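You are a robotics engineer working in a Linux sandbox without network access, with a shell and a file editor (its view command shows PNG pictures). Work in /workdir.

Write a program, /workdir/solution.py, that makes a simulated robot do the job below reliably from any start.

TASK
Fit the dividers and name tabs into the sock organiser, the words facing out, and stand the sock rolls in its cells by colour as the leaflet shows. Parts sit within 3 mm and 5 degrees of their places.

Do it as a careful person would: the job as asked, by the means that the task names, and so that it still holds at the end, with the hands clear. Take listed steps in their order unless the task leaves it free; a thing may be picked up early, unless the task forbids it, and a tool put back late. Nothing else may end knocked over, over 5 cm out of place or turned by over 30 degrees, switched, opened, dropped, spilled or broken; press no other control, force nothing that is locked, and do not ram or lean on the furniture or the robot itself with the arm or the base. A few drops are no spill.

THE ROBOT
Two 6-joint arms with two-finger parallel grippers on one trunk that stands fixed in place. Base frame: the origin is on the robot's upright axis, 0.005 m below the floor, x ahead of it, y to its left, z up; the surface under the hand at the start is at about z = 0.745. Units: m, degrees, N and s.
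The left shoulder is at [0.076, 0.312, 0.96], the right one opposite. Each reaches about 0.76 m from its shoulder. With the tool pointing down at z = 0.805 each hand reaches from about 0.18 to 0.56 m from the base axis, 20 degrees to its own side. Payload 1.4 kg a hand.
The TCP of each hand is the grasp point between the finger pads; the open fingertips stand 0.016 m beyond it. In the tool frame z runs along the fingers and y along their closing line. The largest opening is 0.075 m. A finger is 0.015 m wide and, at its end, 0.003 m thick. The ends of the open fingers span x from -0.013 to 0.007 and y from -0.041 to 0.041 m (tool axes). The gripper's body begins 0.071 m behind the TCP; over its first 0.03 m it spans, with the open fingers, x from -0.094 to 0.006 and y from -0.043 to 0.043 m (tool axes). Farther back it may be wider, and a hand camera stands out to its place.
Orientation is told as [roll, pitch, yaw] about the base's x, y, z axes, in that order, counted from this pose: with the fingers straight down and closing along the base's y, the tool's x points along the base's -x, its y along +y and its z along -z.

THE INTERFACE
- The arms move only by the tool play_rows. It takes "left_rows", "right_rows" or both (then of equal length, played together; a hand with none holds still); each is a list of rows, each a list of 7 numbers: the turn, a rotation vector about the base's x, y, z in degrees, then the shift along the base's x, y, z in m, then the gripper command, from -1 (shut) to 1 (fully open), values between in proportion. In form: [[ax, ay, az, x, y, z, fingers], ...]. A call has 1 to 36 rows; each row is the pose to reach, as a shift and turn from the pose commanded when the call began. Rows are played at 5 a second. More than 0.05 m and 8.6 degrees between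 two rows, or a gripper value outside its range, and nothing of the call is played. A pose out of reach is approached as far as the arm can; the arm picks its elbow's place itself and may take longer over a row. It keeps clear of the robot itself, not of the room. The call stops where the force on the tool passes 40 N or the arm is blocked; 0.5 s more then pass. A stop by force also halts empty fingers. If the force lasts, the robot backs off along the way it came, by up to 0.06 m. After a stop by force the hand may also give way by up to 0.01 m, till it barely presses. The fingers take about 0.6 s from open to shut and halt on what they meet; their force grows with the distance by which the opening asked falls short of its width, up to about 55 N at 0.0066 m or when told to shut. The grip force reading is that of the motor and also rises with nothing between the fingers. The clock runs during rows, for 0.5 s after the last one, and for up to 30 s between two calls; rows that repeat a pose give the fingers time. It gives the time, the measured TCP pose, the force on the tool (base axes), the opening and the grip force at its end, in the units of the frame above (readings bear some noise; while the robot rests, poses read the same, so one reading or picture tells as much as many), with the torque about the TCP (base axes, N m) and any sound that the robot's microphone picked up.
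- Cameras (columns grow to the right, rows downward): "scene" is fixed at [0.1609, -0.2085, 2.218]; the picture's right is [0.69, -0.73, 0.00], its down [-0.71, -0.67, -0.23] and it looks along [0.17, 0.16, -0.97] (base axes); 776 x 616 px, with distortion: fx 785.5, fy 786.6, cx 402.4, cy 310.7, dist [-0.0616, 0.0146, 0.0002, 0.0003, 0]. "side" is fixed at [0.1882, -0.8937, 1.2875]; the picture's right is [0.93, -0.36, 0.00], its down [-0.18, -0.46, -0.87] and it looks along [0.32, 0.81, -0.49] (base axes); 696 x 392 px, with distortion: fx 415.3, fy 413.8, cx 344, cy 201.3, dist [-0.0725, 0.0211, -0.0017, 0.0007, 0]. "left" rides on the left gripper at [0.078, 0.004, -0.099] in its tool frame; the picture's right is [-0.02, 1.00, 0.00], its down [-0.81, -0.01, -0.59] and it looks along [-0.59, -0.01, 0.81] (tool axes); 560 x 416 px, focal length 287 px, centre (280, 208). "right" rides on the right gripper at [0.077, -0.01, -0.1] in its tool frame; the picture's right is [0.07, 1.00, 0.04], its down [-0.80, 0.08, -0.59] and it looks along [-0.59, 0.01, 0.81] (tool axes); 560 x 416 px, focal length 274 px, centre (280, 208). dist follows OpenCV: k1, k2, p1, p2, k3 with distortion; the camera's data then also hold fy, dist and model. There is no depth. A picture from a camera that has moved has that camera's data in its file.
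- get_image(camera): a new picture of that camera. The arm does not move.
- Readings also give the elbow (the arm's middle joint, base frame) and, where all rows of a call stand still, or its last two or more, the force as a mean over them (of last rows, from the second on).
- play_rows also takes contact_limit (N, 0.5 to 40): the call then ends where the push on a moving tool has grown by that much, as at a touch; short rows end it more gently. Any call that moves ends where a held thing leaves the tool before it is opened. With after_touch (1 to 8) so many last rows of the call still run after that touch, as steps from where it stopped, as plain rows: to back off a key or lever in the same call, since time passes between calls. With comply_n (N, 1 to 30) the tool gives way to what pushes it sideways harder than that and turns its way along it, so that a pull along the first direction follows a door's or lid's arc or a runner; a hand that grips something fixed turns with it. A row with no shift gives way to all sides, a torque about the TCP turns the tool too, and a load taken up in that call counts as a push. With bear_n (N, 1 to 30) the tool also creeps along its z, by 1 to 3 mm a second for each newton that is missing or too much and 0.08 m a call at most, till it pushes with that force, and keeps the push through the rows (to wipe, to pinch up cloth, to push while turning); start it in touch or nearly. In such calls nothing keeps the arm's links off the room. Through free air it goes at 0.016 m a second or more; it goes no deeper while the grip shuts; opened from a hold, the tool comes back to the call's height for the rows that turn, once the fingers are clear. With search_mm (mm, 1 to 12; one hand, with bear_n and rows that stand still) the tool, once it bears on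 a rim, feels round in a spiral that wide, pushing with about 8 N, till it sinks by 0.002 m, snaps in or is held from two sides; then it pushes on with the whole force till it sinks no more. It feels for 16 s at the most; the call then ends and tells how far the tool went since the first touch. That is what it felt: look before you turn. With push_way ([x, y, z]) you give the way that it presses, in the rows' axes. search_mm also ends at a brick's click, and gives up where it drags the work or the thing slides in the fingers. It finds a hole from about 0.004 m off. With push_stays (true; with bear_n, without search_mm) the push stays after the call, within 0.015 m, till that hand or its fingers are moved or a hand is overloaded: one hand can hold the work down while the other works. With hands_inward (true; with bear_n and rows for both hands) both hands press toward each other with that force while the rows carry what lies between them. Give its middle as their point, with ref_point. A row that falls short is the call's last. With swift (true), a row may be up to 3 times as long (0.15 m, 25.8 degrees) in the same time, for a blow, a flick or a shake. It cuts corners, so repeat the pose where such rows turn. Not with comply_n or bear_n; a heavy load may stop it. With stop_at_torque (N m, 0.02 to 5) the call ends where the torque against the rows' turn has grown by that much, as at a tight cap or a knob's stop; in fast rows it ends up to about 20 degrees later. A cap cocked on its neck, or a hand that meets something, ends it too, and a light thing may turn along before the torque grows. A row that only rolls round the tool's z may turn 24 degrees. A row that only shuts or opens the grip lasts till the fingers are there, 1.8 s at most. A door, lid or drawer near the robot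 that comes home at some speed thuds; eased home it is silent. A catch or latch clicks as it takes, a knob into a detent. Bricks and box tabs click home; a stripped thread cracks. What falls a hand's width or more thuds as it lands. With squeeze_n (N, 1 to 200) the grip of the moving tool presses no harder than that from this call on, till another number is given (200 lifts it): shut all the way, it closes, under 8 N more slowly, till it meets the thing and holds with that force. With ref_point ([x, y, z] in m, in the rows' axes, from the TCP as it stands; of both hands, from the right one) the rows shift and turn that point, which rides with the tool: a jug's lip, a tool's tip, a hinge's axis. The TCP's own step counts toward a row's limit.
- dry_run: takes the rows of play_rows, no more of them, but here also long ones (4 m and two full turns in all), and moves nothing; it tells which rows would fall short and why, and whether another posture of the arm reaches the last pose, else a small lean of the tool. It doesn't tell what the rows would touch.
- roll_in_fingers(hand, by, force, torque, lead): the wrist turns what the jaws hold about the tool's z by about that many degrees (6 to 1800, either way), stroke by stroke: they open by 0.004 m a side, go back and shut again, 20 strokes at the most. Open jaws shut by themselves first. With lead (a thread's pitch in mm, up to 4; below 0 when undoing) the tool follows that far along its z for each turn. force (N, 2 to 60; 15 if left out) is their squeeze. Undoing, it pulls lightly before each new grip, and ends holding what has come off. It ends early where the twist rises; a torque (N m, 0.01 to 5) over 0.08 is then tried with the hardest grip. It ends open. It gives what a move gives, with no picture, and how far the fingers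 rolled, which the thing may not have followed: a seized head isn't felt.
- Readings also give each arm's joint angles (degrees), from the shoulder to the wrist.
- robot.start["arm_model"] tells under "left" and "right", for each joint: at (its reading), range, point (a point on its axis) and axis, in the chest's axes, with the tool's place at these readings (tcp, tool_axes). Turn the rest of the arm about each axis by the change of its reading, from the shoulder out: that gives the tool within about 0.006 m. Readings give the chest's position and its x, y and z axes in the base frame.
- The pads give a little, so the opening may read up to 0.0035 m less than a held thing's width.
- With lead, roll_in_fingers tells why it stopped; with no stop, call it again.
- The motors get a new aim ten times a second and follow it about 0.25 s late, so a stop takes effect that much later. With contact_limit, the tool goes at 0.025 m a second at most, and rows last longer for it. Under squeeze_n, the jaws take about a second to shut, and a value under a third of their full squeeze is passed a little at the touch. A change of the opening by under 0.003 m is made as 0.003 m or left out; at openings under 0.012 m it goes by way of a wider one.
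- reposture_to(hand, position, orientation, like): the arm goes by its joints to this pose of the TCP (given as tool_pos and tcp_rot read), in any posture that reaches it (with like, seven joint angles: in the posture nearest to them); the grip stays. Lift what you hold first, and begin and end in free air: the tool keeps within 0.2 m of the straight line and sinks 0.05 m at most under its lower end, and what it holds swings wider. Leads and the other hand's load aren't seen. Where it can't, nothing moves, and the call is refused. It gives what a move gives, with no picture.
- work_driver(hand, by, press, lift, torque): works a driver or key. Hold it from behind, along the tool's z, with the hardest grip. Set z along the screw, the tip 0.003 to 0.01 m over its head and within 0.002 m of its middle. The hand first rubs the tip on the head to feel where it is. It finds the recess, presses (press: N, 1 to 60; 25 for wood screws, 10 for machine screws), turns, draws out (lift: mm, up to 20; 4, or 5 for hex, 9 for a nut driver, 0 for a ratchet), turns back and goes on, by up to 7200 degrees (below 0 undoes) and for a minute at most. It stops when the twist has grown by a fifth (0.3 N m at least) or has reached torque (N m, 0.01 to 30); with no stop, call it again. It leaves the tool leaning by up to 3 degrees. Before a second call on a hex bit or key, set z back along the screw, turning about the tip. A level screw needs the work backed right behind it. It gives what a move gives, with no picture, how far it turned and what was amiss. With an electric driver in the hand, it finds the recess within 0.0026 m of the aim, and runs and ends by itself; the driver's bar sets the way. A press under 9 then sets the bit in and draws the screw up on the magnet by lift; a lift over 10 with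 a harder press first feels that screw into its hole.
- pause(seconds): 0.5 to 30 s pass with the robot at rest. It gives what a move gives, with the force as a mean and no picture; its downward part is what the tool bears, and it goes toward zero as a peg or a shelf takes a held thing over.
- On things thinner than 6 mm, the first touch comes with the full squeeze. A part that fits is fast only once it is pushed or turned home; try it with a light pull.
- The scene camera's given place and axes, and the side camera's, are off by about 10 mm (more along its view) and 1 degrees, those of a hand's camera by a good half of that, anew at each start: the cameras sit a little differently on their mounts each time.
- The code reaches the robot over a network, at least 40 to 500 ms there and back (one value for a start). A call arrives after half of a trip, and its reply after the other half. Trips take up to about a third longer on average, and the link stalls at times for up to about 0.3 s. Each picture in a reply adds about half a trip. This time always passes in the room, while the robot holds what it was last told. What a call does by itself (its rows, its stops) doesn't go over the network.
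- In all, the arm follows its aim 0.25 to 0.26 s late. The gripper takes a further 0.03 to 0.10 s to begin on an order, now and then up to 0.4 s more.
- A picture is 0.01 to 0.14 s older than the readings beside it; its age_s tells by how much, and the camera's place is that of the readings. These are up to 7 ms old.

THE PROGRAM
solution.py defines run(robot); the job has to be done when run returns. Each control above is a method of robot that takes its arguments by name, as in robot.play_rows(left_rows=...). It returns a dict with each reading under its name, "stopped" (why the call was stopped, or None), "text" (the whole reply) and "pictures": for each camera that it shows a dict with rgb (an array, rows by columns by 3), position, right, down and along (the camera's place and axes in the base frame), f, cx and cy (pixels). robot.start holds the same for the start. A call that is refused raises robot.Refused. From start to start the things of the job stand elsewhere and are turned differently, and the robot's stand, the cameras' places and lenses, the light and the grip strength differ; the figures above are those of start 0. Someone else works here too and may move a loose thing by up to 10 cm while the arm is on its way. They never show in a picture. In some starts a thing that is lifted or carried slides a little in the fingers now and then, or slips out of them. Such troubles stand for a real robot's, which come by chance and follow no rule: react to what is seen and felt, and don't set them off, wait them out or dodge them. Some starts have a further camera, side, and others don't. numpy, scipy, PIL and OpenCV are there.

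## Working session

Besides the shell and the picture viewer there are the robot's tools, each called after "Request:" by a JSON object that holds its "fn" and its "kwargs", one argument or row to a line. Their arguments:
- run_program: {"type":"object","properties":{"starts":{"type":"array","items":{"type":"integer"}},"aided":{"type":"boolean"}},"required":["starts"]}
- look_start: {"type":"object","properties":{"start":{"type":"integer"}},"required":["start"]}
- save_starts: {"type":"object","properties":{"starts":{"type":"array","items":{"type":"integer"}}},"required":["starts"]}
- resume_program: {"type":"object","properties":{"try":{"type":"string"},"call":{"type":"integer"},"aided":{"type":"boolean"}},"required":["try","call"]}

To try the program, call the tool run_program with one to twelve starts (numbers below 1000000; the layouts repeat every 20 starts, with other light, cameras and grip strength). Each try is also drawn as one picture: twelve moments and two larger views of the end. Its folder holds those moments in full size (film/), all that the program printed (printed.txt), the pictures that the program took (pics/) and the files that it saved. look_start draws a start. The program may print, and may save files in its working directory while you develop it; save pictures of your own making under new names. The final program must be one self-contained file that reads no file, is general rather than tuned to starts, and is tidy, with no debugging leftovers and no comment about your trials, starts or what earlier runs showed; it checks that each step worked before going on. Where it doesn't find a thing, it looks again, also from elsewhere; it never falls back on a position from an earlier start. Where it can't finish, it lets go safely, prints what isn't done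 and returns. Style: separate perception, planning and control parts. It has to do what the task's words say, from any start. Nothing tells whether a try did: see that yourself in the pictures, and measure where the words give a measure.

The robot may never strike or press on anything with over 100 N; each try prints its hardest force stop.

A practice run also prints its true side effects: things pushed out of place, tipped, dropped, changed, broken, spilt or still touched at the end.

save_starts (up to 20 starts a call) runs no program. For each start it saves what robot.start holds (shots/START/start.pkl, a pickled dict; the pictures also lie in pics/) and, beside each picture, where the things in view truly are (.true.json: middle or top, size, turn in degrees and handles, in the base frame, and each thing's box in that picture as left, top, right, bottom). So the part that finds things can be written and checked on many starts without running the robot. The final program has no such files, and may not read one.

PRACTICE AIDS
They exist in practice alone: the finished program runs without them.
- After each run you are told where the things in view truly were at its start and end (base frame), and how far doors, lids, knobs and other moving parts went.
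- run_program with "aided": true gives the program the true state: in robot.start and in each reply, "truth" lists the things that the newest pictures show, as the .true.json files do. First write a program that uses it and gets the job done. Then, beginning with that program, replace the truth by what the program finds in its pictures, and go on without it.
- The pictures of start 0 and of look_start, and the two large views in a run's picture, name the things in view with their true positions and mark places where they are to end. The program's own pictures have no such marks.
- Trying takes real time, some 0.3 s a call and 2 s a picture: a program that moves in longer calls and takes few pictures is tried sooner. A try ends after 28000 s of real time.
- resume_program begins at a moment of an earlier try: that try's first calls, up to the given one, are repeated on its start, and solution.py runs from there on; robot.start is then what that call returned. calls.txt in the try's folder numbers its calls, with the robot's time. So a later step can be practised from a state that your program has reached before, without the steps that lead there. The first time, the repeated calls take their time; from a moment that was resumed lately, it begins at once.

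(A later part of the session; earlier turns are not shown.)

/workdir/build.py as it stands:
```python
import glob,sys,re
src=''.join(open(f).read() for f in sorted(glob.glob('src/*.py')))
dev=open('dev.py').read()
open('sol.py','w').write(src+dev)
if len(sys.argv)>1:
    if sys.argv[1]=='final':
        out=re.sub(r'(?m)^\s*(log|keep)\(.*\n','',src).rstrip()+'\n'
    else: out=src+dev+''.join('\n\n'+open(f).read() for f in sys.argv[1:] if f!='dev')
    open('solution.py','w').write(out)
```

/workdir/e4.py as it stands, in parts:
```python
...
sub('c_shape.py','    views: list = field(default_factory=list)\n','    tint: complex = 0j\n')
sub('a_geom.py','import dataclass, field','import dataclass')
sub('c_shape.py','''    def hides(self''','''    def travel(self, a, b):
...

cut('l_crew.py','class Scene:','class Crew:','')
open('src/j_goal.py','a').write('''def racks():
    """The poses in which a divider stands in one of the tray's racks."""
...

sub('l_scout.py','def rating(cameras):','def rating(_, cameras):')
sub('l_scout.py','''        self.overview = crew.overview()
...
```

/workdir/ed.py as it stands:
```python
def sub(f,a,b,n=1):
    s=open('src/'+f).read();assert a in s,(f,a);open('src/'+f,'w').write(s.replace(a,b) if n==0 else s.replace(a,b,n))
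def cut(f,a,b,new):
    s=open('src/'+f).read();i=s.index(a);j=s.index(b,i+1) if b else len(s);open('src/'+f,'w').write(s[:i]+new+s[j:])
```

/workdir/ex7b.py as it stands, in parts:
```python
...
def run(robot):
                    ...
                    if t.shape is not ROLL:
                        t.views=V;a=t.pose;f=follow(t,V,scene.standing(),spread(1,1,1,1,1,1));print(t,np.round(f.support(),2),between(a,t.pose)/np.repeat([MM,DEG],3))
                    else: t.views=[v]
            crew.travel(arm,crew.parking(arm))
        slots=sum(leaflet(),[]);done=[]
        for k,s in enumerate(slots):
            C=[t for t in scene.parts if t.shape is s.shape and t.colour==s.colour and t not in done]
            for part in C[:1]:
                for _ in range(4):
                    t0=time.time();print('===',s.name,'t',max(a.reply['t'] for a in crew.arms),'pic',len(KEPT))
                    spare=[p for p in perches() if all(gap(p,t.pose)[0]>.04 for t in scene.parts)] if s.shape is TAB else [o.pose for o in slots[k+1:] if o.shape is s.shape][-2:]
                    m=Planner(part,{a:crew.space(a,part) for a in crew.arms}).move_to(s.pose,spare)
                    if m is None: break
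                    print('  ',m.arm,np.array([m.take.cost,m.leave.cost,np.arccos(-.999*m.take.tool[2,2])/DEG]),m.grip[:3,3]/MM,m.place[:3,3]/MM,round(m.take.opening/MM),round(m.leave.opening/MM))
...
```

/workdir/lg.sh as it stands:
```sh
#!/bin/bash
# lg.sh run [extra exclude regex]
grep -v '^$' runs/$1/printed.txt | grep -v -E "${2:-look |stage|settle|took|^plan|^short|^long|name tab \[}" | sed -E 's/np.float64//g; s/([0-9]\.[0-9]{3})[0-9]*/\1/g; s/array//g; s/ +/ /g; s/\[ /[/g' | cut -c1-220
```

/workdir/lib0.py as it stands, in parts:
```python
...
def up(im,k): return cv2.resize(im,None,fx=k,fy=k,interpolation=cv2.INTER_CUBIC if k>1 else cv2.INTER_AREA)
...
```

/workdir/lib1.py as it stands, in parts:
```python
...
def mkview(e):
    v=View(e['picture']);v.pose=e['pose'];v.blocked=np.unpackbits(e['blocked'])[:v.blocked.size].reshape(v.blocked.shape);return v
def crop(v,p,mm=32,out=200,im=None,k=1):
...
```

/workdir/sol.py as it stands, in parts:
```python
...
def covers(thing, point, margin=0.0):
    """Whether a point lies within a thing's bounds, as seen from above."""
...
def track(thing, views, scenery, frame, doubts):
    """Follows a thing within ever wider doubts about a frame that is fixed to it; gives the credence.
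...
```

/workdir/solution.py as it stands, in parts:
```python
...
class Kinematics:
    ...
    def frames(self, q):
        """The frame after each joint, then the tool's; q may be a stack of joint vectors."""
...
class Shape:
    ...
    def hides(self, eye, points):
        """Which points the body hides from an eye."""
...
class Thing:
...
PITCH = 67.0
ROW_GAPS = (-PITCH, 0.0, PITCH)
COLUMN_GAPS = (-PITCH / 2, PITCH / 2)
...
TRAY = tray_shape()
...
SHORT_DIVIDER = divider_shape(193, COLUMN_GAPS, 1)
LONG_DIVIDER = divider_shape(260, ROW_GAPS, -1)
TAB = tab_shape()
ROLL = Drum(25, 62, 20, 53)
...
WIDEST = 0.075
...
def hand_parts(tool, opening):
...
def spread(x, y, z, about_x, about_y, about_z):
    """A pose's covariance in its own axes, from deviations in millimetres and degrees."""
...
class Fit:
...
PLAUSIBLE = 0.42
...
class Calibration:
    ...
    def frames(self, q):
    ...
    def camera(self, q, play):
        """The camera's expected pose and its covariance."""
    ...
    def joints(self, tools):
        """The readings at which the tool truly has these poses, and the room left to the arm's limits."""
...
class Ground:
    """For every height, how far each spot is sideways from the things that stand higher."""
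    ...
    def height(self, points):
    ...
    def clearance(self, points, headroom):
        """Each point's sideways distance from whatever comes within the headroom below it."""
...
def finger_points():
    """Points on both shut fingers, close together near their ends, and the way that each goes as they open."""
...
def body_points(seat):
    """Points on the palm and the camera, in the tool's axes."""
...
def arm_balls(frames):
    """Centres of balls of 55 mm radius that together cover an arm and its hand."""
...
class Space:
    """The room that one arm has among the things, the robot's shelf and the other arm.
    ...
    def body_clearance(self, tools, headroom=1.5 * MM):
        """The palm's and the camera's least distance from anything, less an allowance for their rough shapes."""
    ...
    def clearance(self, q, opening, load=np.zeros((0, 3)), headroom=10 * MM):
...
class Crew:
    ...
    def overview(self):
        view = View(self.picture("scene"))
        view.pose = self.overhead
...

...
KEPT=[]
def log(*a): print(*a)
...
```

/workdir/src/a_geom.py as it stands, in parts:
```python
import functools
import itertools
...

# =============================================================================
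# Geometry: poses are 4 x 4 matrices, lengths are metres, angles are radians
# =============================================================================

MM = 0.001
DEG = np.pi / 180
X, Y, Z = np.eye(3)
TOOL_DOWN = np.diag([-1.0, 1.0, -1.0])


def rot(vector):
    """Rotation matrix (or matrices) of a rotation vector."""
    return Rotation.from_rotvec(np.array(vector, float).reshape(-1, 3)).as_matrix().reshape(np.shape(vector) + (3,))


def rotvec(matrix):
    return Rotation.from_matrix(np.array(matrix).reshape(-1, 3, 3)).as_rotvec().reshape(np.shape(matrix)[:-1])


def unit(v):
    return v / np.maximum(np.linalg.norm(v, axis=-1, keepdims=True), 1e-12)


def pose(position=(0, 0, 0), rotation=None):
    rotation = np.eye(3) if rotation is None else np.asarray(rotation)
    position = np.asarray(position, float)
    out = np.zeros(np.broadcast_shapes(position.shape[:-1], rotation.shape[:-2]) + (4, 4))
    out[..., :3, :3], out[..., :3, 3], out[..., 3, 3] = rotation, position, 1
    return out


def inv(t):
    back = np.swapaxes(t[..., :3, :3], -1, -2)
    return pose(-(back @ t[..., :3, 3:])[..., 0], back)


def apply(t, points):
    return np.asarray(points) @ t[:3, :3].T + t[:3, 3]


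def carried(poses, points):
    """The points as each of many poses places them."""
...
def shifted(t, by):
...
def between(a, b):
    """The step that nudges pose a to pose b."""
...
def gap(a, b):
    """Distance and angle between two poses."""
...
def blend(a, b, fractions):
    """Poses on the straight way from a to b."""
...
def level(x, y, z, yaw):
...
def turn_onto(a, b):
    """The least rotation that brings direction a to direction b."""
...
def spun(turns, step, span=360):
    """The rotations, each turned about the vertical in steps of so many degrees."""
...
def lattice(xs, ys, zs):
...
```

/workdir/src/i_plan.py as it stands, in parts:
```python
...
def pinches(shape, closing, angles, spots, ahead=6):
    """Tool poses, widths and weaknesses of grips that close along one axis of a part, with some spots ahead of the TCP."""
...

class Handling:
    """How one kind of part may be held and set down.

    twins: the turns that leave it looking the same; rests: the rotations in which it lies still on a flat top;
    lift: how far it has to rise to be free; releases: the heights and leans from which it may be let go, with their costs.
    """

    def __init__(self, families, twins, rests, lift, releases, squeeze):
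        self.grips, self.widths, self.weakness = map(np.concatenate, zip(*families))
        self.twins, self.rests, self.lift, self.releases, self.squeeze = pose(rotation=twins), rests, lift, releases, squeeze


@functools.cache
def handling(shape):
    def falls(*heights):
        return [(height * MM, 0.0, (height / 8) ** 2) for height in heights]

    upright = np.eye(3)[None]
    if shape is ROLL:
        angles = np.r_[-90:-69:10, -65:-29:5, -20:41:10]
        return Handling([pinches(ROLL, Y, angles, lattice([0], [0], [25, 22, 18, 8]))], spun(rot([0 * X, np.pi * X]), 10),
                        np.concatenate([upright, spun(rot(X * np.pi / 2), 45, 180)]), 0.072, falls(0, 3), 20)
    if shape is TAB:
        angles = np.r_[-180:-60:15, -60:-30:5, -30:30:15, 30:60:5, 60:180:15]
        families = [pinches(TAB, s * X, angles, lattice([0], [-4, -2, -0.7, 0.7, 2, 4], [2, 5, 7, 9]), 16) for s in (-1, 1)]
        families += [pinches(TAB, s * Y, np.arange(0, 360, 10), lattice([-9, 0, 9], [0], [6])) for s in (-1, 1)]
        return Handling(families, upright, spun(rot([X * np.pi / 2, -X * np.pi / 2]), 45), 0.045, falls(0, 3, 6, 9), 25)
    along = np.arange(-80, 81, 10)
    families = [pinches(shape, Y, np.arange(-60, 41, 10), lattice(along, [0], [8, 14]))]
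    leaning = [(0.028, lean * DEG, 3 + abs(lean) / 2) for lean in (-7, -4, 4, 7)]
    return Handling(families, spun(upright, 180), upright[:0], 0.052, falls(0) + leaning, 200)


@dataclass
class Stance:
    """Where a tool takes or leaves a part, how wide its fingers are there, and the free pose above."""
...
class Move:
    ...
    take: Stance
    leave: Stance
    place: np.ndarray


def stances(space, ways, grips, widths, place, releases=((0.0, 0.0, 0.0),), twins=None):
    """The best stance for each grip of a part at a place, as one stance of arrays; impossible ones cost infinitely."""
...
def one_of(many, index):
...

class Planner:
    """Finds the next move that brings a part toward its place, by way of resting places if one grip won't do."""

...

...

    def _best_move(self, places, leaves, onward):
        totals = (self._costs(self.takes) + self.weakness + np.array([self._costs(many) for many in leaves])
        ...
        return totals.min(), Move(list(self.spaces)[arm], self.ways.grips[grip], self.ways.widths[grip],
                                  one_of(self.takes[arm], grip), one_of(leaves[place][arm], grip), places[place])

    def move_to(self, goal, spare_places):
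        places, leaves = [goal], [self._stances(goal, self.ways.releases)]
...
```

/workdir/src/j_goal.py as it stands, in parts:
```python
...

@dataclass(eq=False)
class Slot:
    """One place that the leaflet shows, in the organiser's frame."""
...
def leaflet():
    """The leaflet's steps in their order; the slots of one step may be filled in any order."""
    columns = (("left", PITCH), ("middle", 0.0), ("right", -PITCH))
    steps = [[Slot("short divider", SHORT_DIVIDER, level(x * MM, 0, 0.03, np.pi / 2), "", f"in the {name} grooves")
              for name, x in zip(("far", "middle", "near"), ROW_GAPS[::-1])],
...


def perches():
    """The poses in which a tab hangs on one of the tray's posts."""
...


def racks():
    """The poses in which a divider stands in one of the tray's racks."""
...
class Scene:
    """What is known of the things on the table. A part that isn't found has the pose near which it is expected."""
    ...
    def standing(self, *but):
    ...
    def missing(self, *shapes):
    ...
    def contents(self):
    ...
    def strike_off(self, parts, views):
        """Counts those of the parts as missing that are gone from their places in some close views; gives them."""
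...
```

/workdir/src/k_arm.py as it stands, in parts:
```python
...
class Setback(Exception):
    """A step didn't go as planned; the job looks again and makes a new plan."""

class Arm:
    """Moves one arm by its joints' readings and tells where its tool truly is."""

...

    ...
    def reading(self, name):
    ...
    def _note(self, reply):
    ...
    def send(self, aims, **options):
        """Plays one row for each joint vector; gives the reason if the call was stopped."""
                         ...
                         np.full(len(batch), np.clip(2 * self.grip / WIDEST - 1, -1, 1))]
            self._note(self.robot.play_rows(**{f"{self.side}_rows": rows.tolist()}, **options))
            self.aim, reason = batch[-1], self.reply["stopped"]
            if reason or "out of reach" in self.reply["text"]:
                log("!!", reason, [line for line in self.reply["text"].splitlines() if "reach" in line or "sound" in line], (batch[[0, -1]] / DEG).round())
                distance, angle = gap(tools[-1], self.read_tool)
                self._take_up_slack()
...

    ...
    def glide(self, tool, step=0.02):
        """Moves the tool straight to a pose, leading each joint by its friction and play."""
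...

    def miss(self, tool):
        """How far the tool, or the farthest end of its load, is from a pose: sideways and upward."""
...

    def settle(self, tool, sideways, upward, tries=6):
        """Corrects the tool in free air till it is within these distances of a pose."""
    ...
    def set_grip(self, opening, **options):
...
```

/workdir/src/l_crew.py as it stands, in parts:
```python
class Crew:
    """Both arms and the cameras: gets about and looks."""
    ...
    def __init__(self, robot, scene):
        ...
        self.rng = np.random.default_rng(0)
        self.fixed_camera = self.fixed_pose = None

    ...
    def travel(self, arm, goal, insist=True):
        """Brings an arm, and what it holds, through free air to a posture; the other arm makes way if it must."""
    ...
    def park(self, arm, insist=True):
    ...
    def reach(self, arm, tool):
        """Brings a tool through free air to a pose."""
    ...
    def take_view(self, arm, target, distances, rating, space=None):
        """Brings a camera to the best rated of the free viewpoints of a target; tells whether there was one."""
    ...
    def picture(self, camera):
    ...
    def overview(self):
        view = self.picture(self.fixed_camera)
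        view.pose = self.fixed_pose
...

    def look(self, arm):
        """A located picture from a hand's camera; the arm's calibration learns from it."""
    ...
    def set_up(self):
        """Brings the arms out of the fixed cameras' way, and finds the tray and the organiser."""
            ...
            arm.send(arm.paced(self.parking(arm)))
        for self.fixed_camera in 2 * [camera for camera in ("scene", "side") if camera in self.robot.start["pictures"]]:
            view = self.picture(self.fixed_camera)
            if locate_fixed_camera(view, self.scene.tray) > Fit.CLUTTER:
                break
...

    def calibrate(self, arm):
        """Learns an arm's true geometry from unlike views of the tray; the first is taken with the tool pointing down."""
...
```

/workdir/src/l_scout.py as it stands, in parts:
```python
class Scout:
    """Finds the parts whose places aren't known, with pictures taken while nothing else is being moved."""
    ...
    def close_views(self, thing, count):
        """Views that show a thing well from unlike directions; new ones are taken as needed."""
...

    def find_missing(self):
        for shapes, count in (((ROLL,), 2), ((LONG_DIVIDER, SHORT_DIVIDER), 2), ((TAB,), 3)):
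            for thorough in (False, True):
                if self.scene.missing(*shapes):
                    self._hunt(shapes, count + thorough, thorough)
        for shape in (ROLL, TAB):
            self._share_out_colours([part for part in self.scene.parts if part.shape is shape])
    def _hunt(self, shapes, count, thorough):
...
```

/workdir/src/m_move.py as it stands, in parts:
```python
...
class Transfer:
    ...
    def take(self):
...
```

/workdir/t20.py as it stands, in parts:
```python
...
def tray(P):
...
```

```bash
cd /workdir && cat > e5.py <<'EOF'
from ed import *
sub('l_crew.py','''        for self.fixed_camera in 2 * [camera for camera in ("scene", "side") if camera in self.robot.start["pictures"]]:
            view = self.picture(self.fixed_camera)
''','''        for _ in range(4):
            view = self.picture("scene")
''')
sub('l_crew.py','self.picture(self.fixed_camera)','self.picture("scene")')
sub('l_crew.py','self.fixed_camera = self.fixed_pose = None','self.fixed_pose = None')
sub('l_scout.py','''    def find_missing(self):
''','''    def find_missing(self, thorough):
        """Looks for the parts near where they are expected or, if thorough, everywhere and however they may lie."""
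''')
sub('l_scout.py','''            for thorough in (False, True):
                if self.scene.missing(*shapes):
                    self._hunt(shapes, count + thorough, thorough)
''','''            if self.scene.missing(*shapes):
                self._hunt(shapes, count + thorough, thorough)
''')
sub('i_plan.py','0.072, falls(0, 3), 20)','0.072, falls(0, 3, 7), 20)')
cut('i_plan.py','class Planner:','    def _best_move','''def spare_places(shape, ground, count=6):
    """Free poses in which a part can wait: on the tray's posts or in its racks, and on some well spread, roomy spots."""
    places, skin = {TAB: perches(), ROLL: []}.get(shape, racks()), shape.skin(0.006)
    bare = Ground([Thing("tray", TRAY, pose())])
    places = [place for place in places if np.all(ground.height(apply(place, skin * 1.2)) == bare.height(apply(place, skin * 1.2)))]
    spots = lattice(np.arange(-0.13, 0.131, 0.005), np.arange(-0.39, 0.391, 0.005), [0.0])
    room, apart = ground.clearance(spots, -MM) - np.linalg.norm(shape.corners[:, :2], axis=1).max(), np.full(len(spots), 0.2)
    for _ in range(count):
        best = np.argmax(np.minimum(room, 0.028) * apart * (1 - abs(spots[:, 1]) - spots[:, 0]))
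        apart = np.minimum(apart, np.linalg.norm(spots - spots[best], axis=1))
        for turn in handling(shape).rests:
            place = pose(spots[best] - (shape.corners @ turn[2]).min() * Z, turn)
            if ground.clearance(apply(place, skin), -MM).min() > 6 * MM:
                places.append(place)
    return places


class Planner:
    """Finds the next move that brings a part toward its place, by way of spare places if one grip won't do."""

    PER_MOVE = 3.0

    def __init__(self, part, spaces):
        self.part, self.spaces, self.ways = part, spaces, handling(part.shape)
        self.ground = next(iter(spaces.values())).ground
        self.weakness = np.array([self.ways.weakness + self._fouls(space) for space in spaces.values()])
        self.takes = self._stances(part.pose)
        self.effort = (self._costs(self.takes) + self.weakness).min()

    def _fouls(self, space):
        points = carried(self.ways.grips, body_points(space.calibration.seat))
        gaps = self.part.shape.distance(points.reshape(-1, 3), 0.02).reshape(points.shape[:2])
        return np.where(gaps.min(axis=1) > 0.01, 0, np.inf)

    def _stances(self, place, *releases):
        return [stances(space, self.ways, self.ways.grips, self.ways.widths, place, *releases) for space in self.spaces.values()]

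    @staticmethod
    def _costs(of_arms):
        return np.array([many.cost for many in of_arms])

    def shun(self, moves):
        """Makes the grips dearer that are like those of some moves which failed."""
        for move in moves:
            distances, angles = gap(move.grip, self.ways.grips)
            self.weakness[list(self.spaces).index(move.arm)] += 3 / (1 + (distances / 0.01) ** 2 + (angles / 0.3) ** 2)

''')
cut('i_plan.py','    def move_to(',None,'''    def move_aside(self):
        places = spare_places(self.part.shape, self.ground)
        places = [place for place in places if gap(place, self.part.pose)[0] > 0.04]
        if not places:
            return None
        cost, move = self._best_move(places, [self._stances(place) for place in places], np.zeros(len(places)))
        return move if np.isfinite(cost) else None

    def move_to(self, goal):
        places, leaves = [goal], [self._stances(goal, self.ways.releases)]
        cost, move = self._best_move(places, leaves, [0])
        floor = self.effort + (self._costs(leaves[0]) + self.weakness).min()
        if cost > floor + self.PER_MOVE:
            for place in spare_places(self.part.shape, self.ground):
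                places.append(place)
                leaves.append(self._stances(place, self.ways.releases[:None if place[2, 2] > 0.9 else 1]))
            costs = np.array([self._costs(many) for many in leaves])
            onward = np.r_[0, np.full(len(places) - 1, np.inf)]
            for _ in range(2):
                in_hand = (costs + onward[:, None, None]).min(axis=0) + self.weakness + self.PER_MOVE
                onward = np.minimum(onward, (costs + in_hand).min(axis=(1, 2)))
            cost, move = self._best_move(places, leaves, onward)
        log("plan", self.part, round(cost, 2), "floor", round(floor, 2), move.arm, (self.part.pose[:3, 3] / MM).round(), (move.place[:3, 3] / MM).round(), "costs", np.array([move.take.cost, move.leave.cost]), "open", np.array([move.take.opening, move.leave.opening]) / MM, "tilt", np.arccos(-np.array([move.take.tool[2, 2], move.leave.tool[2, 2]]).clip(-1, 1)) // DEG, "drop", round((move.leave.tool @ inv(move.grip) - move.place)[2, 3] / MM))
        return move if np.isfinite(cost) else None


''')
open('src/m_move.py','w').write('''# =============================================================================
# Control: taking a part and setting it down
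# =============================================================================

class Transfer:
    """One move of one part, watched by the other hand's camera."""

    AT_REST = [spread(1.5, 1.5, 0.7, 1, 1, 1.5), spread(7, 7, 1, 2, 2, 10)]
    IN_HAND = [spread(1, 0.7, 1, 0.7, 1, 0.7), spread(10, 0.7, 8, 1, 15, 1), spread(35, 2, 15, 5, 40, 5)]
    LET_GO = [spread(2, 2, 0.7, 0.7, 0.7, 1.5), spread(4, 4, 8, 8, 8, 8)]
    HELD_UP = 4 * MM

    def __init__(self, crew, part, move):
        self.crew, self.scene, self.part, self.move = crew, crew.scene, part, move
        self.arm, self.watcher, self.ways = move.arm, crew.other(move.arm), handling(part.shape)

    def run(self, wary):
        """Carries out the move; a wary one begins only if the part's neighbours are still in their places."""
        arm, move = self.arm, self.move
        arm.grip = move.take.opening
        self.crew.reach(arm, move.take.hover)
        self._post_watcher([move.take.tool, move.take.hover], move.leave, inv(move.grip))
        self._take(self._check_part(wary))
        origin = self.part.pose
        try:
            self._deliver(move.place, move.leave)
        finally:
            if arm.load and self._holds(afresh=True):
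                self._put_aside(origin)

    def _post_watcher(self, stops, stance, held):
        """Puts the idle hand where it sees the part come to its place and is out of the working arm's way."""
        calibration = self.arm.calibration
        stops = calibration.joints(np.array(stops + [stance.hover, stance.tool]))[0]
        way = np.concatenate([np.linspace(a, b, 6) for a, b in zip(stops, stops[1:])])
        space = Space(self.watcher.calibration, self.scene.ground(), arm_balls(calibration.frames(way)).reshape(-1, 3))
        points = apply(stance.hover @ held, self.part.shape.skin(0.01))
        target, points, hand = points.mean(axis=0), points[::len(points) // 30 + 1], hand_parts(stance.hover, self.move.width)

        def rating(_, cameras):
            eyes = cameras[:, :3, 3]
            seen = [1 - np.any([h.shape.hides(apply(inv(h.pose), eye), apply(inv(h.pose), points)) for h in hand], axis=0).mean()
                    for eye in eyes]
            rays, distances = unit(eyes - target), np.linalg.norm(eyes - target, axis=1)
            return seen * (0.4 + abs(rays @ stance.tool[:3, 1])) * np.minimum(rays[:, 2] / 0.6, 1) * 0.3 / distances

        if not self.crew.take_view(self.watcher, target, (0.22, 0.42), rating, space):
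            self.crew.park(self.watcher, insist=False)

    def _views(self):
        """Pictures from the working hand and, if the part is before its camera, from the other."""
        ahead = apply(inv(self.watcher.tool @ self.watcher.calibration.seat), self.arm.tool[:3, 3])
        return [self.crew.look(arm) for arm in [self.arm] + [self.watcher] * bool(unit(ahead)[2] > 0.75 and ahead[2] < 0.5)]

    def _check_part(self, wary):
        """Looks at the part from above; gives the stance for taking it where it now lies."""
        part, stance, view = self.part, self.move.take, self.crew.look(self.arm)
        planned = self.move.origin
        if track(part, [view], self.scene.standing(), pose(part.pose[:3, 3]), self.AT_REST) < PLAUSIBLE - 0.08 * (not wary):
            part.found = False
            raise Setback(f"the {part} is no longer where it was")
        if part.shape.travel(planned, part.pose) > 6 * MM:
            raise Setback(f"the {part} has shifted")
        neighbours = [other for other in self.scene.parts if other is not part and gap(other.pose, part.pose)[0] < 0.17]
        if wary and self.scene.strike_off(neighbours, [view]):
            raise Setback(f"something near the {part} is no longer where it was")
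        change = part.pose @ inv(planned)
        return Stance(stance.cost, change @ stance.tool, stance.opening, change @ stance.hover)

    def _lower(self, tool):
        """Goes down in short steps, which the soft arm can't press hard; tells whether nothing held it up."""
        arm = self.arm
        top = shifted(tool, unit(Z - tool[2, 1] * tool[:3, 1]) * max(arm.miss(tool)[1], 0) / np.hypot(*tool[:2, 1]))
        for stage in blend(top, tool, np.linspace(0, 1, int(gap(top, tool)[0] / 0.013) + 2)[1:]):
            arm.glide(stage, 0.007)
            log("   stage", (np.array(arm.miss(stage)) / MM).round(1), arm.reading("force"))
            if arm.miss(stage)[0] > 2 * MM or arm.miss(stage)[1] > self.HELD_UP:
                arm.glide(shifted(stage, -MM * Z))
            if arm.miss(stage)[1] > self.HELD_UP:
                log("!! held up", (np.array(arm.miss(stage)) / MM).round(1), arm.miss(tool)[1] / MM)
                return False
        return True

    def _open(self, opening):
        """Opens the fingers, but takes them back from whatever they press on."""
        self.arm.set_grip(opening)
        if self.arm.opening < opening - 2 * MM:
            log("!! jam", opening, self.arm.opening)
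            self.arm.set_grip(self.arm.opening - MM)

    def _take(self, stance):
        arm, part, tool = self.arm, self.part, stance.tool
        depth = apply(part.pose, part.shape.corners)[:, 2].max() - apply(tool, finger_points()[0])[:, 2].min()
        try:
            arm.settle(blend(tool, stance.hover, min((depth + 0.008) / self.ways.lift, 1)), MM, 2 * MM)
            part.found = False
            if not self._lower(tool):
                raise Setback(f"the fingers met something on their way down to the {part}")
            arm.settle(tool, MM, MM, 4)
            arm.set_grip(0, squeeze_n=self.ways.squeeze)
            log("   shut", arm.opening, arm.reading("finger_force"), (np.array(arm.miss(tool)) / MM).round(1))
            if not 0.7 * self.move.width - 1.5 * MM < arm.opening < self.move.width + 3 * MM:
                self._open(stance.opening)
                raise Setback(f"the fingers didn't close on the {part} as they should")
            held = inv(arm.tool) @ part.pose
            held = pose(rotation=turn_onto(held[:3, :3] @ (inv(part.pose) @ tool)[:3, 1], Y)) @ held
            arm.load, arm.held, part.found = part, shifted(held, -held[1, 3] * Y), True
        finally:
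            arm.withdraw(stance.hover)

    def _holds(self, afresh=False):
        """Whether the part is still between the fingers; if not, it counts as missing below the hand."""
        if afresh:
            self.arm.send([self.arm.aim] * 5)
        if self.arm.opening < 0.4 * self.move.width:
            log("!! slipped", self.part, self.arm.opening, (self.arm.tool[:3, 3] / MM).round())
            self.arm.load, self.part.found, self.part.pose = None, False, pose(self.arm.tool[:3, 3] * (1, 1, 0))
        return self.arm.load is not None

    def _measure_load(self):
        """Sees how the part now sits in the fingers; tells whether it was seen."""
        if not self._holds():
            raise Setback(f"the {self.part} has left the fingers")
        arm, part, views = self.arm, self.part, self._views()
        tool = views[0].pose @ inv(arm.calibration.seat)
        part.pose = tool @ arm.held
        seen = track(part, views, self.scene.standing(), tool, self.IN_HAND) > Fit.CLUTTER
        log("   load", seen, between(inv(arm.held), inv(part.pose) @ arm.tool) / np.repeat([MM, DEG], 3), arm.opening)
        if seen:
            arm.held = inv(arm.tool) @ part.pose
        return seen

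    def _stance_at(self, place):
        """How the part, held as it is, is best set down at a place; turning the hand far has to pay."""
        arm, ways = self.arm, self.ways
        turns = gap(place @ ways.twins @ inv(arm.held), arm.tool)[1]
        near, free = (one_of(stances(self.crew.space(arm), ways, inv(arm.held)[None], np.array([self.move.width]), place,
                                     ways.releases + ways.makeshifts, twins), 0)
                      for twins in (ways.twins[turns == turns.min()], ways.twins))
        return near if near.cost <= free.cost + 1.5 else free

    def _approach(self, stance):
        distance, angle = gap(self.arm.tool, stance.hover)
        if distance > 0.03 or angle > 15 * DEG:
            self._post_watcher([self.arm.tool], stance, self.arm.held)
            self.crew.reach(self.arm, shifted(stance.hover, 6 * MM * Z))
        self.arm.settle(stance.hover, MM, 2 * MM)

    def _deliver(self, place, stance):
        """Brings the part over a place, aims till a further look agrees, and sets it down."""
        arm, part = self.arm, self.part
        anchor = self.scene.organiser if covers(self.scene.organiser, place[:3, 3]) else self.scene.tray
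        relative = inv(anchor.pose) @ place
        if not self._holds():
            raise Setback(f"the {part} has left the fingers")
        self.crew.reach(arm, shifted(stance.hover, 6 * MM * Z))
        for attempt in range(7):
            aimed, seen = stance.tool, self._measure_load()
            stance = self._stance_at(anchor.pose @ relative)
            change = part.shape.travel(aimed @ arm.held, stance.tool @ arm.held)
            log("   leave", np.array([stance.cost, change / MM, stance.opening / MM, (stance.tool @ arm.held - place)[2, 3] / MM]))
            if not np.isfinite(stance.cost):
                raise Setback(f"the {part} can't be set down as it now sits in the fingers")
            if not seen:
                self._post_watcher([arm.tool], stance, arm.held)
            self._approach(stance)
            if attempt and seen and change < (4 + attempt) * MM and self._set_down(stance):
                return self._check_placed(anchor.pose @ relative)
        raise Setback(f"the {part} doesn't go into its place")

    def _set_down(self, stance):
        arm = self.arm
        try:
            if self._lower(stance.tool):
                arm.settle(stance.tool, MM, 1.5 * MM, 2)
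                arm.load, self.part.found = None, False
                self._open(stance.opening)
        finally:
            arm.withdraw(stance.hover)
        return arm.load is None

    def _check_placed(self, place):
        part = self.part
        part.pose, part.found = place, True
        views = self._views()
        part.found = track(part, views, self.scene.standing(), pose(part.pose[:3, 3]), self.LET_GO) > PLAUSIBLE - 0.04
        log("   placed", part.found, between(place, part.pose) / np.repeat([MM, DEG], 3))

    def _put_aside(self, origin):
        """Sets the part down where it came from or at a spare place, and at worst lets it go just above the tray."""
        places = [origin] + spare_places(self.part.shape, self.scene.ground(self.part), 3)
        options = sorted(((self._stance_at(place), place) for place in places), key=lambda option: option[0].cost)
        for stance, place in options[:4]:
            if self.arm.load and np.isfinite(stance.cost):
                with tolerated():
                    self._deliver(place, stance)
        if self.arm.load:
            self.crew.lay_down(self.arm)


''')
sub('k_arm.py','''class Arm:''','''@contextlib.contextmanager
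def tolerated():
    """Reports a setback and goes on."""
    try:
        yield
    except Setback as setback:
        print(f"Setback: {setback}.")


class Arm:''')
sub('a_geom.py','import functools','import contextlib\nimport functools')
sub('k_arm.py','''    def miss(self''','''    def withdraw(self, tool):
        """Goes straight back up to a free pose, also if a stop breaks the way."""
        for _ in range(3):
            with tolerated():
                return self.glide(tool, 0.012)

    def miss(self''')
sub('i_plan.py','''    leave: Stance
    place''','''    leave: Stance
    origin: np.ndarray
    place''')
sub('i_plan.py','one_of(leaves[place][arm], grip), places[place])','one_of(leaves[place][arm], grip), self.part.pose, places[place])')
cut('i_plan.py','class Handling:','@dataclass\nclass Stance','''class Handling:
    """How one kind of part may be held and set down.

    twins: the turns that leave it looking the same; rests: the rotations in which it lies still on a flat top;
    lift: how far it has to rise to be free; releases: the heights and leans from which it may be let go, with their costs;
    makeshifts: further ones, for when it doesn't sit in the fingers as planned.
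    """

    def __init__(self, families, twins, rests, lift, releases, makeshifts, squeeze):
        self.grips, self.widths, self.weakness = map(np.concatenate, zip(*families))
        self.twins, self.rests, self.lift, self.squeeze = pose(rotation=twins), rests, lift, squeeze
        self.releases, self.makeshifts = releases, makeshifts


@functools.cache
def handling(shape):
    def falls(*heights):
        return [(height * MM, 0.0, (height / 8) ** 2) for height in heights]

    upright = np.eye(3)[None]
    if shape is ROLL:
        angles = np.r_[-90:-69:10, -65:-29:5, -20:41:10]
        return Handling([pinches(ROLL, Y, angles, lattice([0], [0], [25, 22, 18, 8]))], spun(rot([0 * X, np.pi * X]), 10),
                        np.concatenate([upright, spun(rot(X * np.pi / 2), 45, 180)]), 0.072, falls(0, 3), falls(6, 9, 13, 18), 20)
    if shape is TAB:
        angles = np.r_[-180:-60:15, -60:-30:5, -30:30:15, 30:60:5, 60:180:15]
        families = [pinches(TAB, s * X, angles, lattice([0], [-4, -2, -0.7, 0.7, 2, 4], [2, 5, 7, 9]), 16) for s in (-1, 1)]
        families += [pinches(TAB, s * Y, np.arange(0, 360, 10), lattice([-9, 0, 9], [0], [6])) for s in (-1, 1)]
        return Handling(families, upright, spun(rot([X * np.pi / 2, -X * np.pi / 2]), 45), 0.045, falls(0, 3, 6, 9), falls(11, 13), 25)
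    families = [pinches(shape, Y, np.arange(-60, 41, 10), lattice(np.arange(-80, 81, 10), [0], [8, 14]))]
    leaning = [(0.028, lean * DEG, 3 + abs(lean) / 2) for lean in (-7, -4, 4, 7)]
    return Handling(families, spun(upright, 180), upright[:0], 0.052, falls(0) + leaning, falls(5, 10, 15), 200)


''')
open('src/l_crew.py','a').write('''PLACEHOLDER''')
sub('l_crew.py','''

PLACEHOLDER''','''
    def lay_down(self, arm):
        """Lowers a load, turned as it is, onto the lowest spot within reach, and lets it go there."""
        part, space = arm.load, self.space(arm)
        skin = apply(pose(rotation=arm.tool[:3, :3]) @ arm.held, part.shape.skin(0.006))
        points = np.concatenate([skin, finger_points()[0] @ arm.tool[:3, :3].T])
        spots = lattice(np.arange(-0.12, 0.13, 0.02), np.arange(-0.38, 0.39, 0.02), [0.0])
        spots[:, 2] = (space.ground.height(spots[:, None] + points) - points[:, 2]).max(axis=1) + 2 * MM
        tools = pose(spots[np.argsort(spots[:, 2])], arm.tool[:3, :3])
        usable = (arm.calibration.joints(tools)[1] > Space.LEAST_ROOM) & (space.body_clearance(tools) > 0)
        hover = arm.tool
        for tool in tools[usable][:1]:
            with tolerated():
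                self.reach(arm, shifted(tool, 0.07 * Z))
                hover = arm.tool
                arm.glide(tool, 0.007)
        arm.load, part.found, part.pose = None, False, pose(arm.tool[:3, 3] * (1, 1, 0))
        arm.set_grip(min(arm.opening + 0.012, WIDEST))
        arm.withdraw(hover)


''')
open('src/n_job.py','w').write('''# =============================================================================
# Control: the job
# =============================================================================

class Job:
    """Works through the leaflet. A misplacement of 1 is the task's limit of 3 mm or 5 degrees."""

    TRIES = 12

    def __init__(self, robot):
        self.slots = leaflet()
        self.scene = Scene(self.slots)
        self.crew = Crew(robot, self.scene)

    def misplacement(self, part, slot):
        if not part.found or (part.shape, part.colour) != (slot.shape, slot.colour):
            return np.inf
        off = inv(self.scene.organiser.pose @ slot.pose) @ part.pose
        angle = np.arccos(min(abs(off[2, 2]), 1)) if part.shape is ROLL else gap(handling(part.shape).twins, off)[1].min()
        return max(np.linalg.norm(off[:3, 3]) / (3 * MM), angle / (5 * DEG))

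    def shortfall(self, slot):
        return min(self.misplacement(part, slot) for part in self.scene.parts)

    def loose_parts(self, slot):
        """The parts that are found and don't fill any other slot."""
        return [part for part in self.scene.parts
                if part.found and all(self.misplacement(part, other) > 3 for other in self.slots if other is not slot)]

    def planner(self, part, *without):
        ground = self.scene.ground(part, *without)
        return Planner(part, {arm: Space(arm.calibration, ground) for arm in self.crew.arms})

    def survey(self):
        for thorough in (False, True, True):
            if self.scene.missing():
                with tolerated():
                    Scout(self.crew).find_missing(thorough)

    def moves(self, slot, failures):
        """Parts and moves (or None) that lead toward filling a slot, the most useful first."""
        goal, loose = Thing("place", slot.shape, self.scene.organiser.pose @ slot.pose), self.loose_parts(slot)
        fitting = [part for part in loose if np.isfinite(self.misplacement(part, slot))]
        for part in loose:
            if any(covers(goal, point) for point in apply(part.pose, part.shape.skin(0.004))):
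                if part in fitting:
                    fitting = [part]
                else:
                    yield part, self.planner(part).move_aside()
        for planner in sorted(map(self.planner, fitting), key=lambda planner: planner.effort):
            planner.shun(failures)
            yield planner.part, planner.move_to(goal.pose)
        for part, other in itertools.product(fitting, loose):
            if other is not part and gap(part.pose, other.pose)[0] < 0.15 and self.planner(part, other).move_to(goal.pose):
                yield other, self.planner(other).move_aside()

    def fill(self, slot):
        """Brings a part to a slot, and again if it doesn't sit well; less is asked each time that it was set down there."""
        failures, asked = [], 0.6
        for _ in range(self.TRIES):
            if self.shortfall(slot) < min(asked, 0.95):
                return
            log("==", slot, "t", self.crew.arms[0].reply["t"], round(self.shortfall(slot), 2), "cpu", round(time.process_time()))
            part, move = next(((part, move) for part, move in self.moves(slot, failures) if move), (None, None))
            if not move:
                return
            unseen = len(self.scene.missing())
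            failures.append(move)
            with tolerated():
                Transfer(self.crew, part, move).run(wary=len(failures) < 3)
                failures.pop()
                asked += 0.15 * covers(self.scene.organiser, move.place[:3, 3])
            if len(self.scene.missing()) > unseen:
                self.survey()

    def inspect(self):
        """Looks once more at all that is in the organiser."""
        scout = Scout(self.crew)
        for part in self.scene.contents():
            views = scout.close_views(part, 2) + [scout.overview]
            trust = track(part, views, self.scene.standing(), pose(part.pose[:3, 3]), Transfer.LET_GO)
            part.found = trust > Fit.CLUTTER
            log("inspect", part, len(views), round(trust, 2), round(min(self.misplacement(part, slot) for slot in self.slots), 2), (part.pose[:3, 3] / MM).round(1))
        self.survey()

    def work(self):
        self.crew.set_up()
        for arm in self.crew.arms:
            self.crew.calibrate(arm)
        self.survey()
        for _ in range(3):
            for slot in self.unfilled():
                self.fill(slot)
            with tolerated():
                self.inspect()
            if not self.unfilled():
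                break

    def unfilled(self):
        return [slot for slot in self.slots if self.shortfall(slot) > 0.95]

    def finish(self):
        for arm in self.crew.arms:
            if arm.calibration:
                with tolerated():
                    if arm.load:
                        self.crew.lay_down(arm)
                    self.crew.park(arm)
        for slot in self.unfilled():
            print(f"Not done: the {slot}.")
        if not self.unfilled():
            print("Done: the dividers, name tabs and sock rolls were all seen in their places.")


def run(robot):
    job = Job(robot)
    try:
        with tolerated():
            job.work()
    finally:
        job.finish()
''')
sub('j_goal.py','''    """The leaflet's steps in their order; the slots of one step may be filled in any order."""''','''    """The leaflet's slots in the order of its steps."""''')
cut('j_goal.py','    steps = [[Slot','def perches','''    slots = [Slot("short divider", SHORT_DIVIDER, level(x * MM, 0, 0.03, np.pi / 2), "", f"in the {name} grooves")
             for name, x in zip(("far", "middle", "near"), ROW_GAPS[::-1])]
    slots += [Slot("long divider", LONG_DIVIDER, level(0, y * MM, 0.03, 0), "", f"in the {name} grooves")
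              for name, y in zip(("left", "right"), COLUMN_GAPS[::-1])]
    slots += [Slot("name tab", TAB, level(-0.1355, y * MM, 0.0437, -np.pi / 2), colour, f"before the {name} column")
              for colour, (name, y) in zip(("yellow", "orange", "green"), columns)]
    for (name, y), far, near in zip(columns, ("blue", "red", "teal"), ("yellow", "white", "pink")):
        slots += [Slot("sock roll", ROLL, level((1.5 - row) * PITCH * MM, y * MM, 0.039, 0), colour,
                       f"in row {row + 1} of the {name} column") for row, colour in enumerate((far, far, near, near))]
    return slots


''')
sub('k_arm.py','''            self._note(self.robot.play_rows(**{f"{self.side}_rows": rows.tolist()}, **options))
''','''            try:
                self._note(self.robot.play_rows(**{f"{self.side}_rows": rows.tolist()}, **options))
            except self.robot.Refused as refusal:
                return str(refusal)
''')
EOF
python3 e5.py && cat > full.py <<'EOF'
_run=run
def run(robot):
    try: _run(robot)
    except Exception:
        import traceback;print(traceback.format_exc())
    finally:
        for e in KEPT: e['picture']['rgb']=cv2.imencode('.png',e['picture']['rgb'])[1]
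        pickle.dump(KEPT,open('log.pkl','wb'));print('cpu',time.process_time(),'\n'*3000)
EOF
sed -i "s/^    v=View(e\['picture'\]);v.pose/    p=e['picture'];v=View(p if p['rgb'].ndim==3 else dict(p,rgb=cv2.imdecode(p['rgb'],1)));v.pose/" lib1.py
python3 build.py full.py && python3 -c "import solution" && python3 -m pyflakes solution.py 2>/dev/null | head; df -h /workdir | tail -1; du -sh runs
```

```text
/dev/vda        252G  4.3G   77G   6% /
2.3G	runs
```

```bash
cd /workdir && cat > e6.py <<'EOF'
from ed import *
sub('m_move.py','''        part, stance, view = self.part, self.move.take, self.crew.look(self.arm)
        planned = self.move.origin
''','''        part, stance, planned, organiser = self.part, self.move.take, self.part.pose, self.scene.organiser.pose
        view = self.crew.look(self.arm)
        if self.scene.organiser.pose is not organiser:
            raise Setback("the organiser has shifted")
''')
sub('i_plan.py','    origin: np.ndarray\n','')
sub('i_plan.py','self.part.pose, places[place])','places[place])')
EOF
python3 e6.py && python3 build.py full.py && python3 -c "import solution"
```

```text
(no output)
```

Request:
{"fn": "run_program", "kwargs": {
  "starts": [2,17]
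}}

```text
start 2: the program ran to its end; ended at 3657 s after 1944 calls; force stops 0; side effects: none; picture: runs/017_start2/film.png
truly, at the start (base frame, m): sock organiser middle [0.437, 0.066, 0.767], turned -94.0 degrees; short divider middle [0.426, -0.078, 0.763], turned -177.0 degrees; short divider middle [0.423, -0.141, 0.763], turned 176.0 degrees; short divider middle [0.41, -0.182, 0.763], turned 177.0 degrees; long divider middle [0.417, -0.224, 0.763], turned 176.0 degrees; long divider middle [0.412, -0.247, 0.763], turned 177.0 degrees; yellow name tab middle [0.37, -0.334, 0.751], turned 64.0 degrees; orange name tab middle [0.462, -0.378, 0.749], turned 42.0 degrees; green name tab middle [0.274, -0.315, 0.749], turned 122.0 degrees; yellow sock roll middle [0.381, 0.252, 0.772], turned 85.0 degrees; yellow sock roll middle [0.485, 0.221, 0.772], turned -140.0 degrees; blue sock roll middle [0.345, 0.328, 0.772], turned -91.0 degrees; blue sock roll middle [0.321, 0.23, 0.772], turned -135.0 degrees; white sock roll middle [0.499, 0.297, 0.772], turned 145.0 degrees; white sock roll middle [0.66, 0.368, 0.766], turned 11.0 degrees; red sock roll middle [0.433, 0.405, 0.772], turned 4.0 degrees
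truly, at the end (base frame, m): sock organiser middle [0.437, 0.066, 0.767], turned -94.0 degrees; short divider middle [0.371, 0.071, 0.771], turned -94.0 degrees; short divider middle [0.437, 0.066, 0.771], turned -94.0 degrees; short divider middle [0.504, 0.061, 0.771], turned -94.0 degrees; long divider middle [0.44, 0.099, 0.771], turned 176.0 degrees; long divider middle [0.435, 0.033, 0.771], turned 176.0 degrees; yellow name tab middle [0.296, -0.273, 0.749], turned -6.0 degrees; orange name tab middle [0.303, 0.076, 0.785], turned -94.0 degrees; green name tab middle [0.297, 0.009, 0.785], turned -94.0 degrees; yellow sock roll middle [0.409, 0.136, 0.78], turned -175.0 degrees; yellow sock roll middle [0.343, 0.139, 0.78], turned -143.0 degrees; blue sock roll middle [0.543, 0.126, 0.78], turned -94.0 degrees; blue sock roll middle [0.475, 0.13, 0.78], turned -134.0 degrees; white sock roll middle [0.404, 0.068, 0.78], turned 115.0 degrees; white sock roll middle [0.337, 0.074, 0.78], turned -38.0 degrees; red sock roll middle [0.471, 0.065, 0.78], turned -146.0 degrees

start 17: the program ran to its end; ended at 1664 s after 849 calls; force stops 0; side effects: none; picture: runs/017_start17/film.png
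truly, at the start (base frame, m): sock organiser middle [0.427, 0.074, 0.773], turned -92.0 degrees; short divider middle [0.415, -0.107, 0.769], turned 178.0 degrees; short divider middle [0.421, -0.133, 0.769], turned 178.0 degrees; short divider middle [0.419, -0.175, 0.769], turned 178.0 degrees; long divider middle [0.418, -0.217, 0.769], turned 178.0 degrees; long divider middle [0.417, -0.259, 0.769], turned 178.0 degrees; yellow name tab middle [0.415, -0.316, 0.765], turned -92.0 degrees; orange name tab middle [0.493, -0.347, 0.765], turned -3.0 degrees; green name tab middle [0.367, -0.291, 0.754], turned -48.0 degrees; yellow sock roll middle [0.467, 0.326, 0.778], turned -38.0 degrees; yellow sock roll middle [0.38, 0.417, 0.778], turned 154.0 degrees; blue sock roll middle [0.448, 0.262, 0.778], turned 148.0 degrees; blue sock roll middle [0.379, 0.34, 0.778], turned 38.0 degrees; white sock roll middle [0.382, 0.233, 0.778], turned 83.0 degrees; white sock roll middle [0.316, 0.321, 0.778], turned -45.0 degrees; red sock roll middle [0.559, 0.425, 0.778], turned -170.0 degrees
truly, at the end (base frame, m): sock organiser middle [0.427, 0.074, 0.773], turned -92.0 degrees; short divider middle [0.359, 0.076, 0.777], turned -92.0 degrees; short divider middle [0.426, 0.074, 0.777], turned -92.0 degrees; short divider middle [0.493, 0.072, 0.777], turned -92.0 degrees; long divider middle [0.425, 0.04, 0.777], turned 178.0 degrees; long divider middle [0.428, 0.107, 0.777], turned 178.0 degrees; yellow name tab middle [0.293, 0.147, 0.791], turned -92.0 degrees; orange name tab middle [0.292, 0.079, 0.791], turned -92.0 degrees; green name tab middle [0.289, 0.011, 0.791], turned -92.0 degrees; yellow sock roll middle [0.328, 0.145, 0.786], turned -139.0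 degrees; yellow sock roll middle [0.395, 0.142, 0.786], turned 153.0 degrees; blue sock roll middle [0.462, 0.141, 0.786], turned -73.0 degrees; blue sock roll middle [0.528, 0.14, 0.786], turned -13.0 degrees; white sock roll middle [0.325, 0.076, 0.786], turned 100.0 degrees; white sock roll middle [0.395, 0.075, 0.786], turned 85.0 degrees; red sock roll middle [0.459, 0.073, 0.786], turned 130.0 degrees
```

```bash
cd /workdir; ./lg.sh 017_start17 'look |lead|pinned|again|track|stage|settle|^plan|leave|load|shut|inspect|tints'
```

```text
== short divider in the far grooves t 258.6 65.03 cpu 87
 placed True [-0.34 0.41 0.34 -0.04 0.06 0.02]
== short divider in the middle grooves t 319.1 22.2 cpu 92
 placed True [-0.12 0.63 0.15 0.03 -0.03 -0.01]
== short divider in the near grooves t 363.1 22.12 cpu 96
 placed True [0.23 -0.67 -0.08 -0.87 -0.05 0.1 ]
== long divider in the left grooves t 409.4 108.22 cpu 100
 placed True [0.17 -0.37 0.12 -0.07 0.04 -0.03]
== long divider in the right grooves t 456.1 22.21 cpu 104
 placed True [-1.19 -0.58 0.01 -0.1 0.05 0.07]
== yellow name tab before the left column t 501.2 159.17 cpu 108
 placed True [-2.15 0.18 0.19 -0.81 -0.91 -1.17]
== orange name tab before the middle column t 553.3 157.2 cpu 110
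 placed True [-0.35 0.21 0.29 -0.49 0.07 0.13]
== green name tab before the right column t 597.3 104.69 cpu 114
 placed True [-0.35 -0.1 0.84 0.47 -0.01 -0.15]
== green name tab before the right column t 664.7 86.98 cpu 123
 placed True [-0.68 -1.33 1.04 -0.03 0.01 0.54]
== green name tab before the right column t 715.3 116.68 cpu 132
 placed True [-0.44 0.25 0.07 -0.5 0.14 -1.06]
== blue sock roll in row 1 of the left column t 715.3 49.76 cpu 135
 placed True [-0.98 0.86 0.7 -0.38 -0.11 0.01]
== blue sock roll in row 2 of the left column t 841.2 22.01 cpu 139
 placed True [-0.16 -0.05 -0.39 -0.21 -0.61 0.04]
== yellow sock roll in row 3 of the left column t 894.3 65.96 cpu 145
 placed True [2.31 0.91 -0.26 -0.73 0.77 0.07]
== yellow sock roll in row 3 of the left column t 943.7 0.83 cpu 149
 placed True [-0.28 0.45 -0.27 -0.47 0.35 -0.03]
== yellow sock roll in row 4 of the left column t 985.9 22.24 cpu 153
 placed True [-3.99 0.93 0.36 0.03 -1.07 -0.06]
== yellow sock roll in row 4 of the left column t 1042.5 1.37 cpu 157
 placed True [-2.31 0.92 0.68 -0.06 -0.96 -0.12]
== red sock roll in row 1 of the middle column t 1082.9 118.57 cpu 161
 placed True [0.01 1.2 0.08 0.12 -0.43 0.02]
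== red sock roll in row 2 of the middle column t 1133.0 22.34 cpu 166
 placed True [-0.92 0.56 0.21 0.68 0.97 -0.08]
== white sock roll in row 3 of the middle column t 1187.2 52.78 cpu 170
 placed True [1.82 0.88 0.5 -1.71 2.29 -1.26]
== white sock roll in row 4 of the middle column t 1241.5 22.94 cpu 175
 placed True [-0.56 1.43 0.93 2.86 3.73 -0.16]
== white sock roll in row 4 of the middle column t 1289.8 0.94 cpu 180
 placed True [-0.37 -0.51 -0.16 0.06 0.19 0.05]
== teal sock roll in row 1 of the right column t 1332.9 83.9 cpu 185
!! organiser moved [0.04 0.9 -0. 0. -0. -0.12]
 placed True [-0.49 1.75 -0.68 -0.14 0.5 0.16]
== teal sock roll in row 2 of the right column t 1386.1 22.18 cpu 189
 placed True [-1.57 -0.05 -0.23 0.38 0.12 0.11]
== pink sock roll in row 3 of the right column t 1444.1 86.57 cpu 193
!! organiser moved [-0.04 -0.85 -0. 0. 0. 0.17]
 placed True [0.83 -0.97 0.04 -0.12 1.09 -0.04]
== pink sock roll in row 4 of the right column t 1493.9 22.61 cpu 199
Setback: the pink sock roll has shifted.
== pink sock roll in row 4 of the right column t 1501.5 22.61 cpu 201
Setback: the pink sock roll is no longer where it was.
== pink sock roll in row 4 of the right column t 1537.0 22.61 cpu 205
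 placed True [-0.13 0.25 0.18 -0.14 0.4 -0.06]
Done: the dividers, name tabs and sock rolls were all seen in their places.
cpu 225.501 
```

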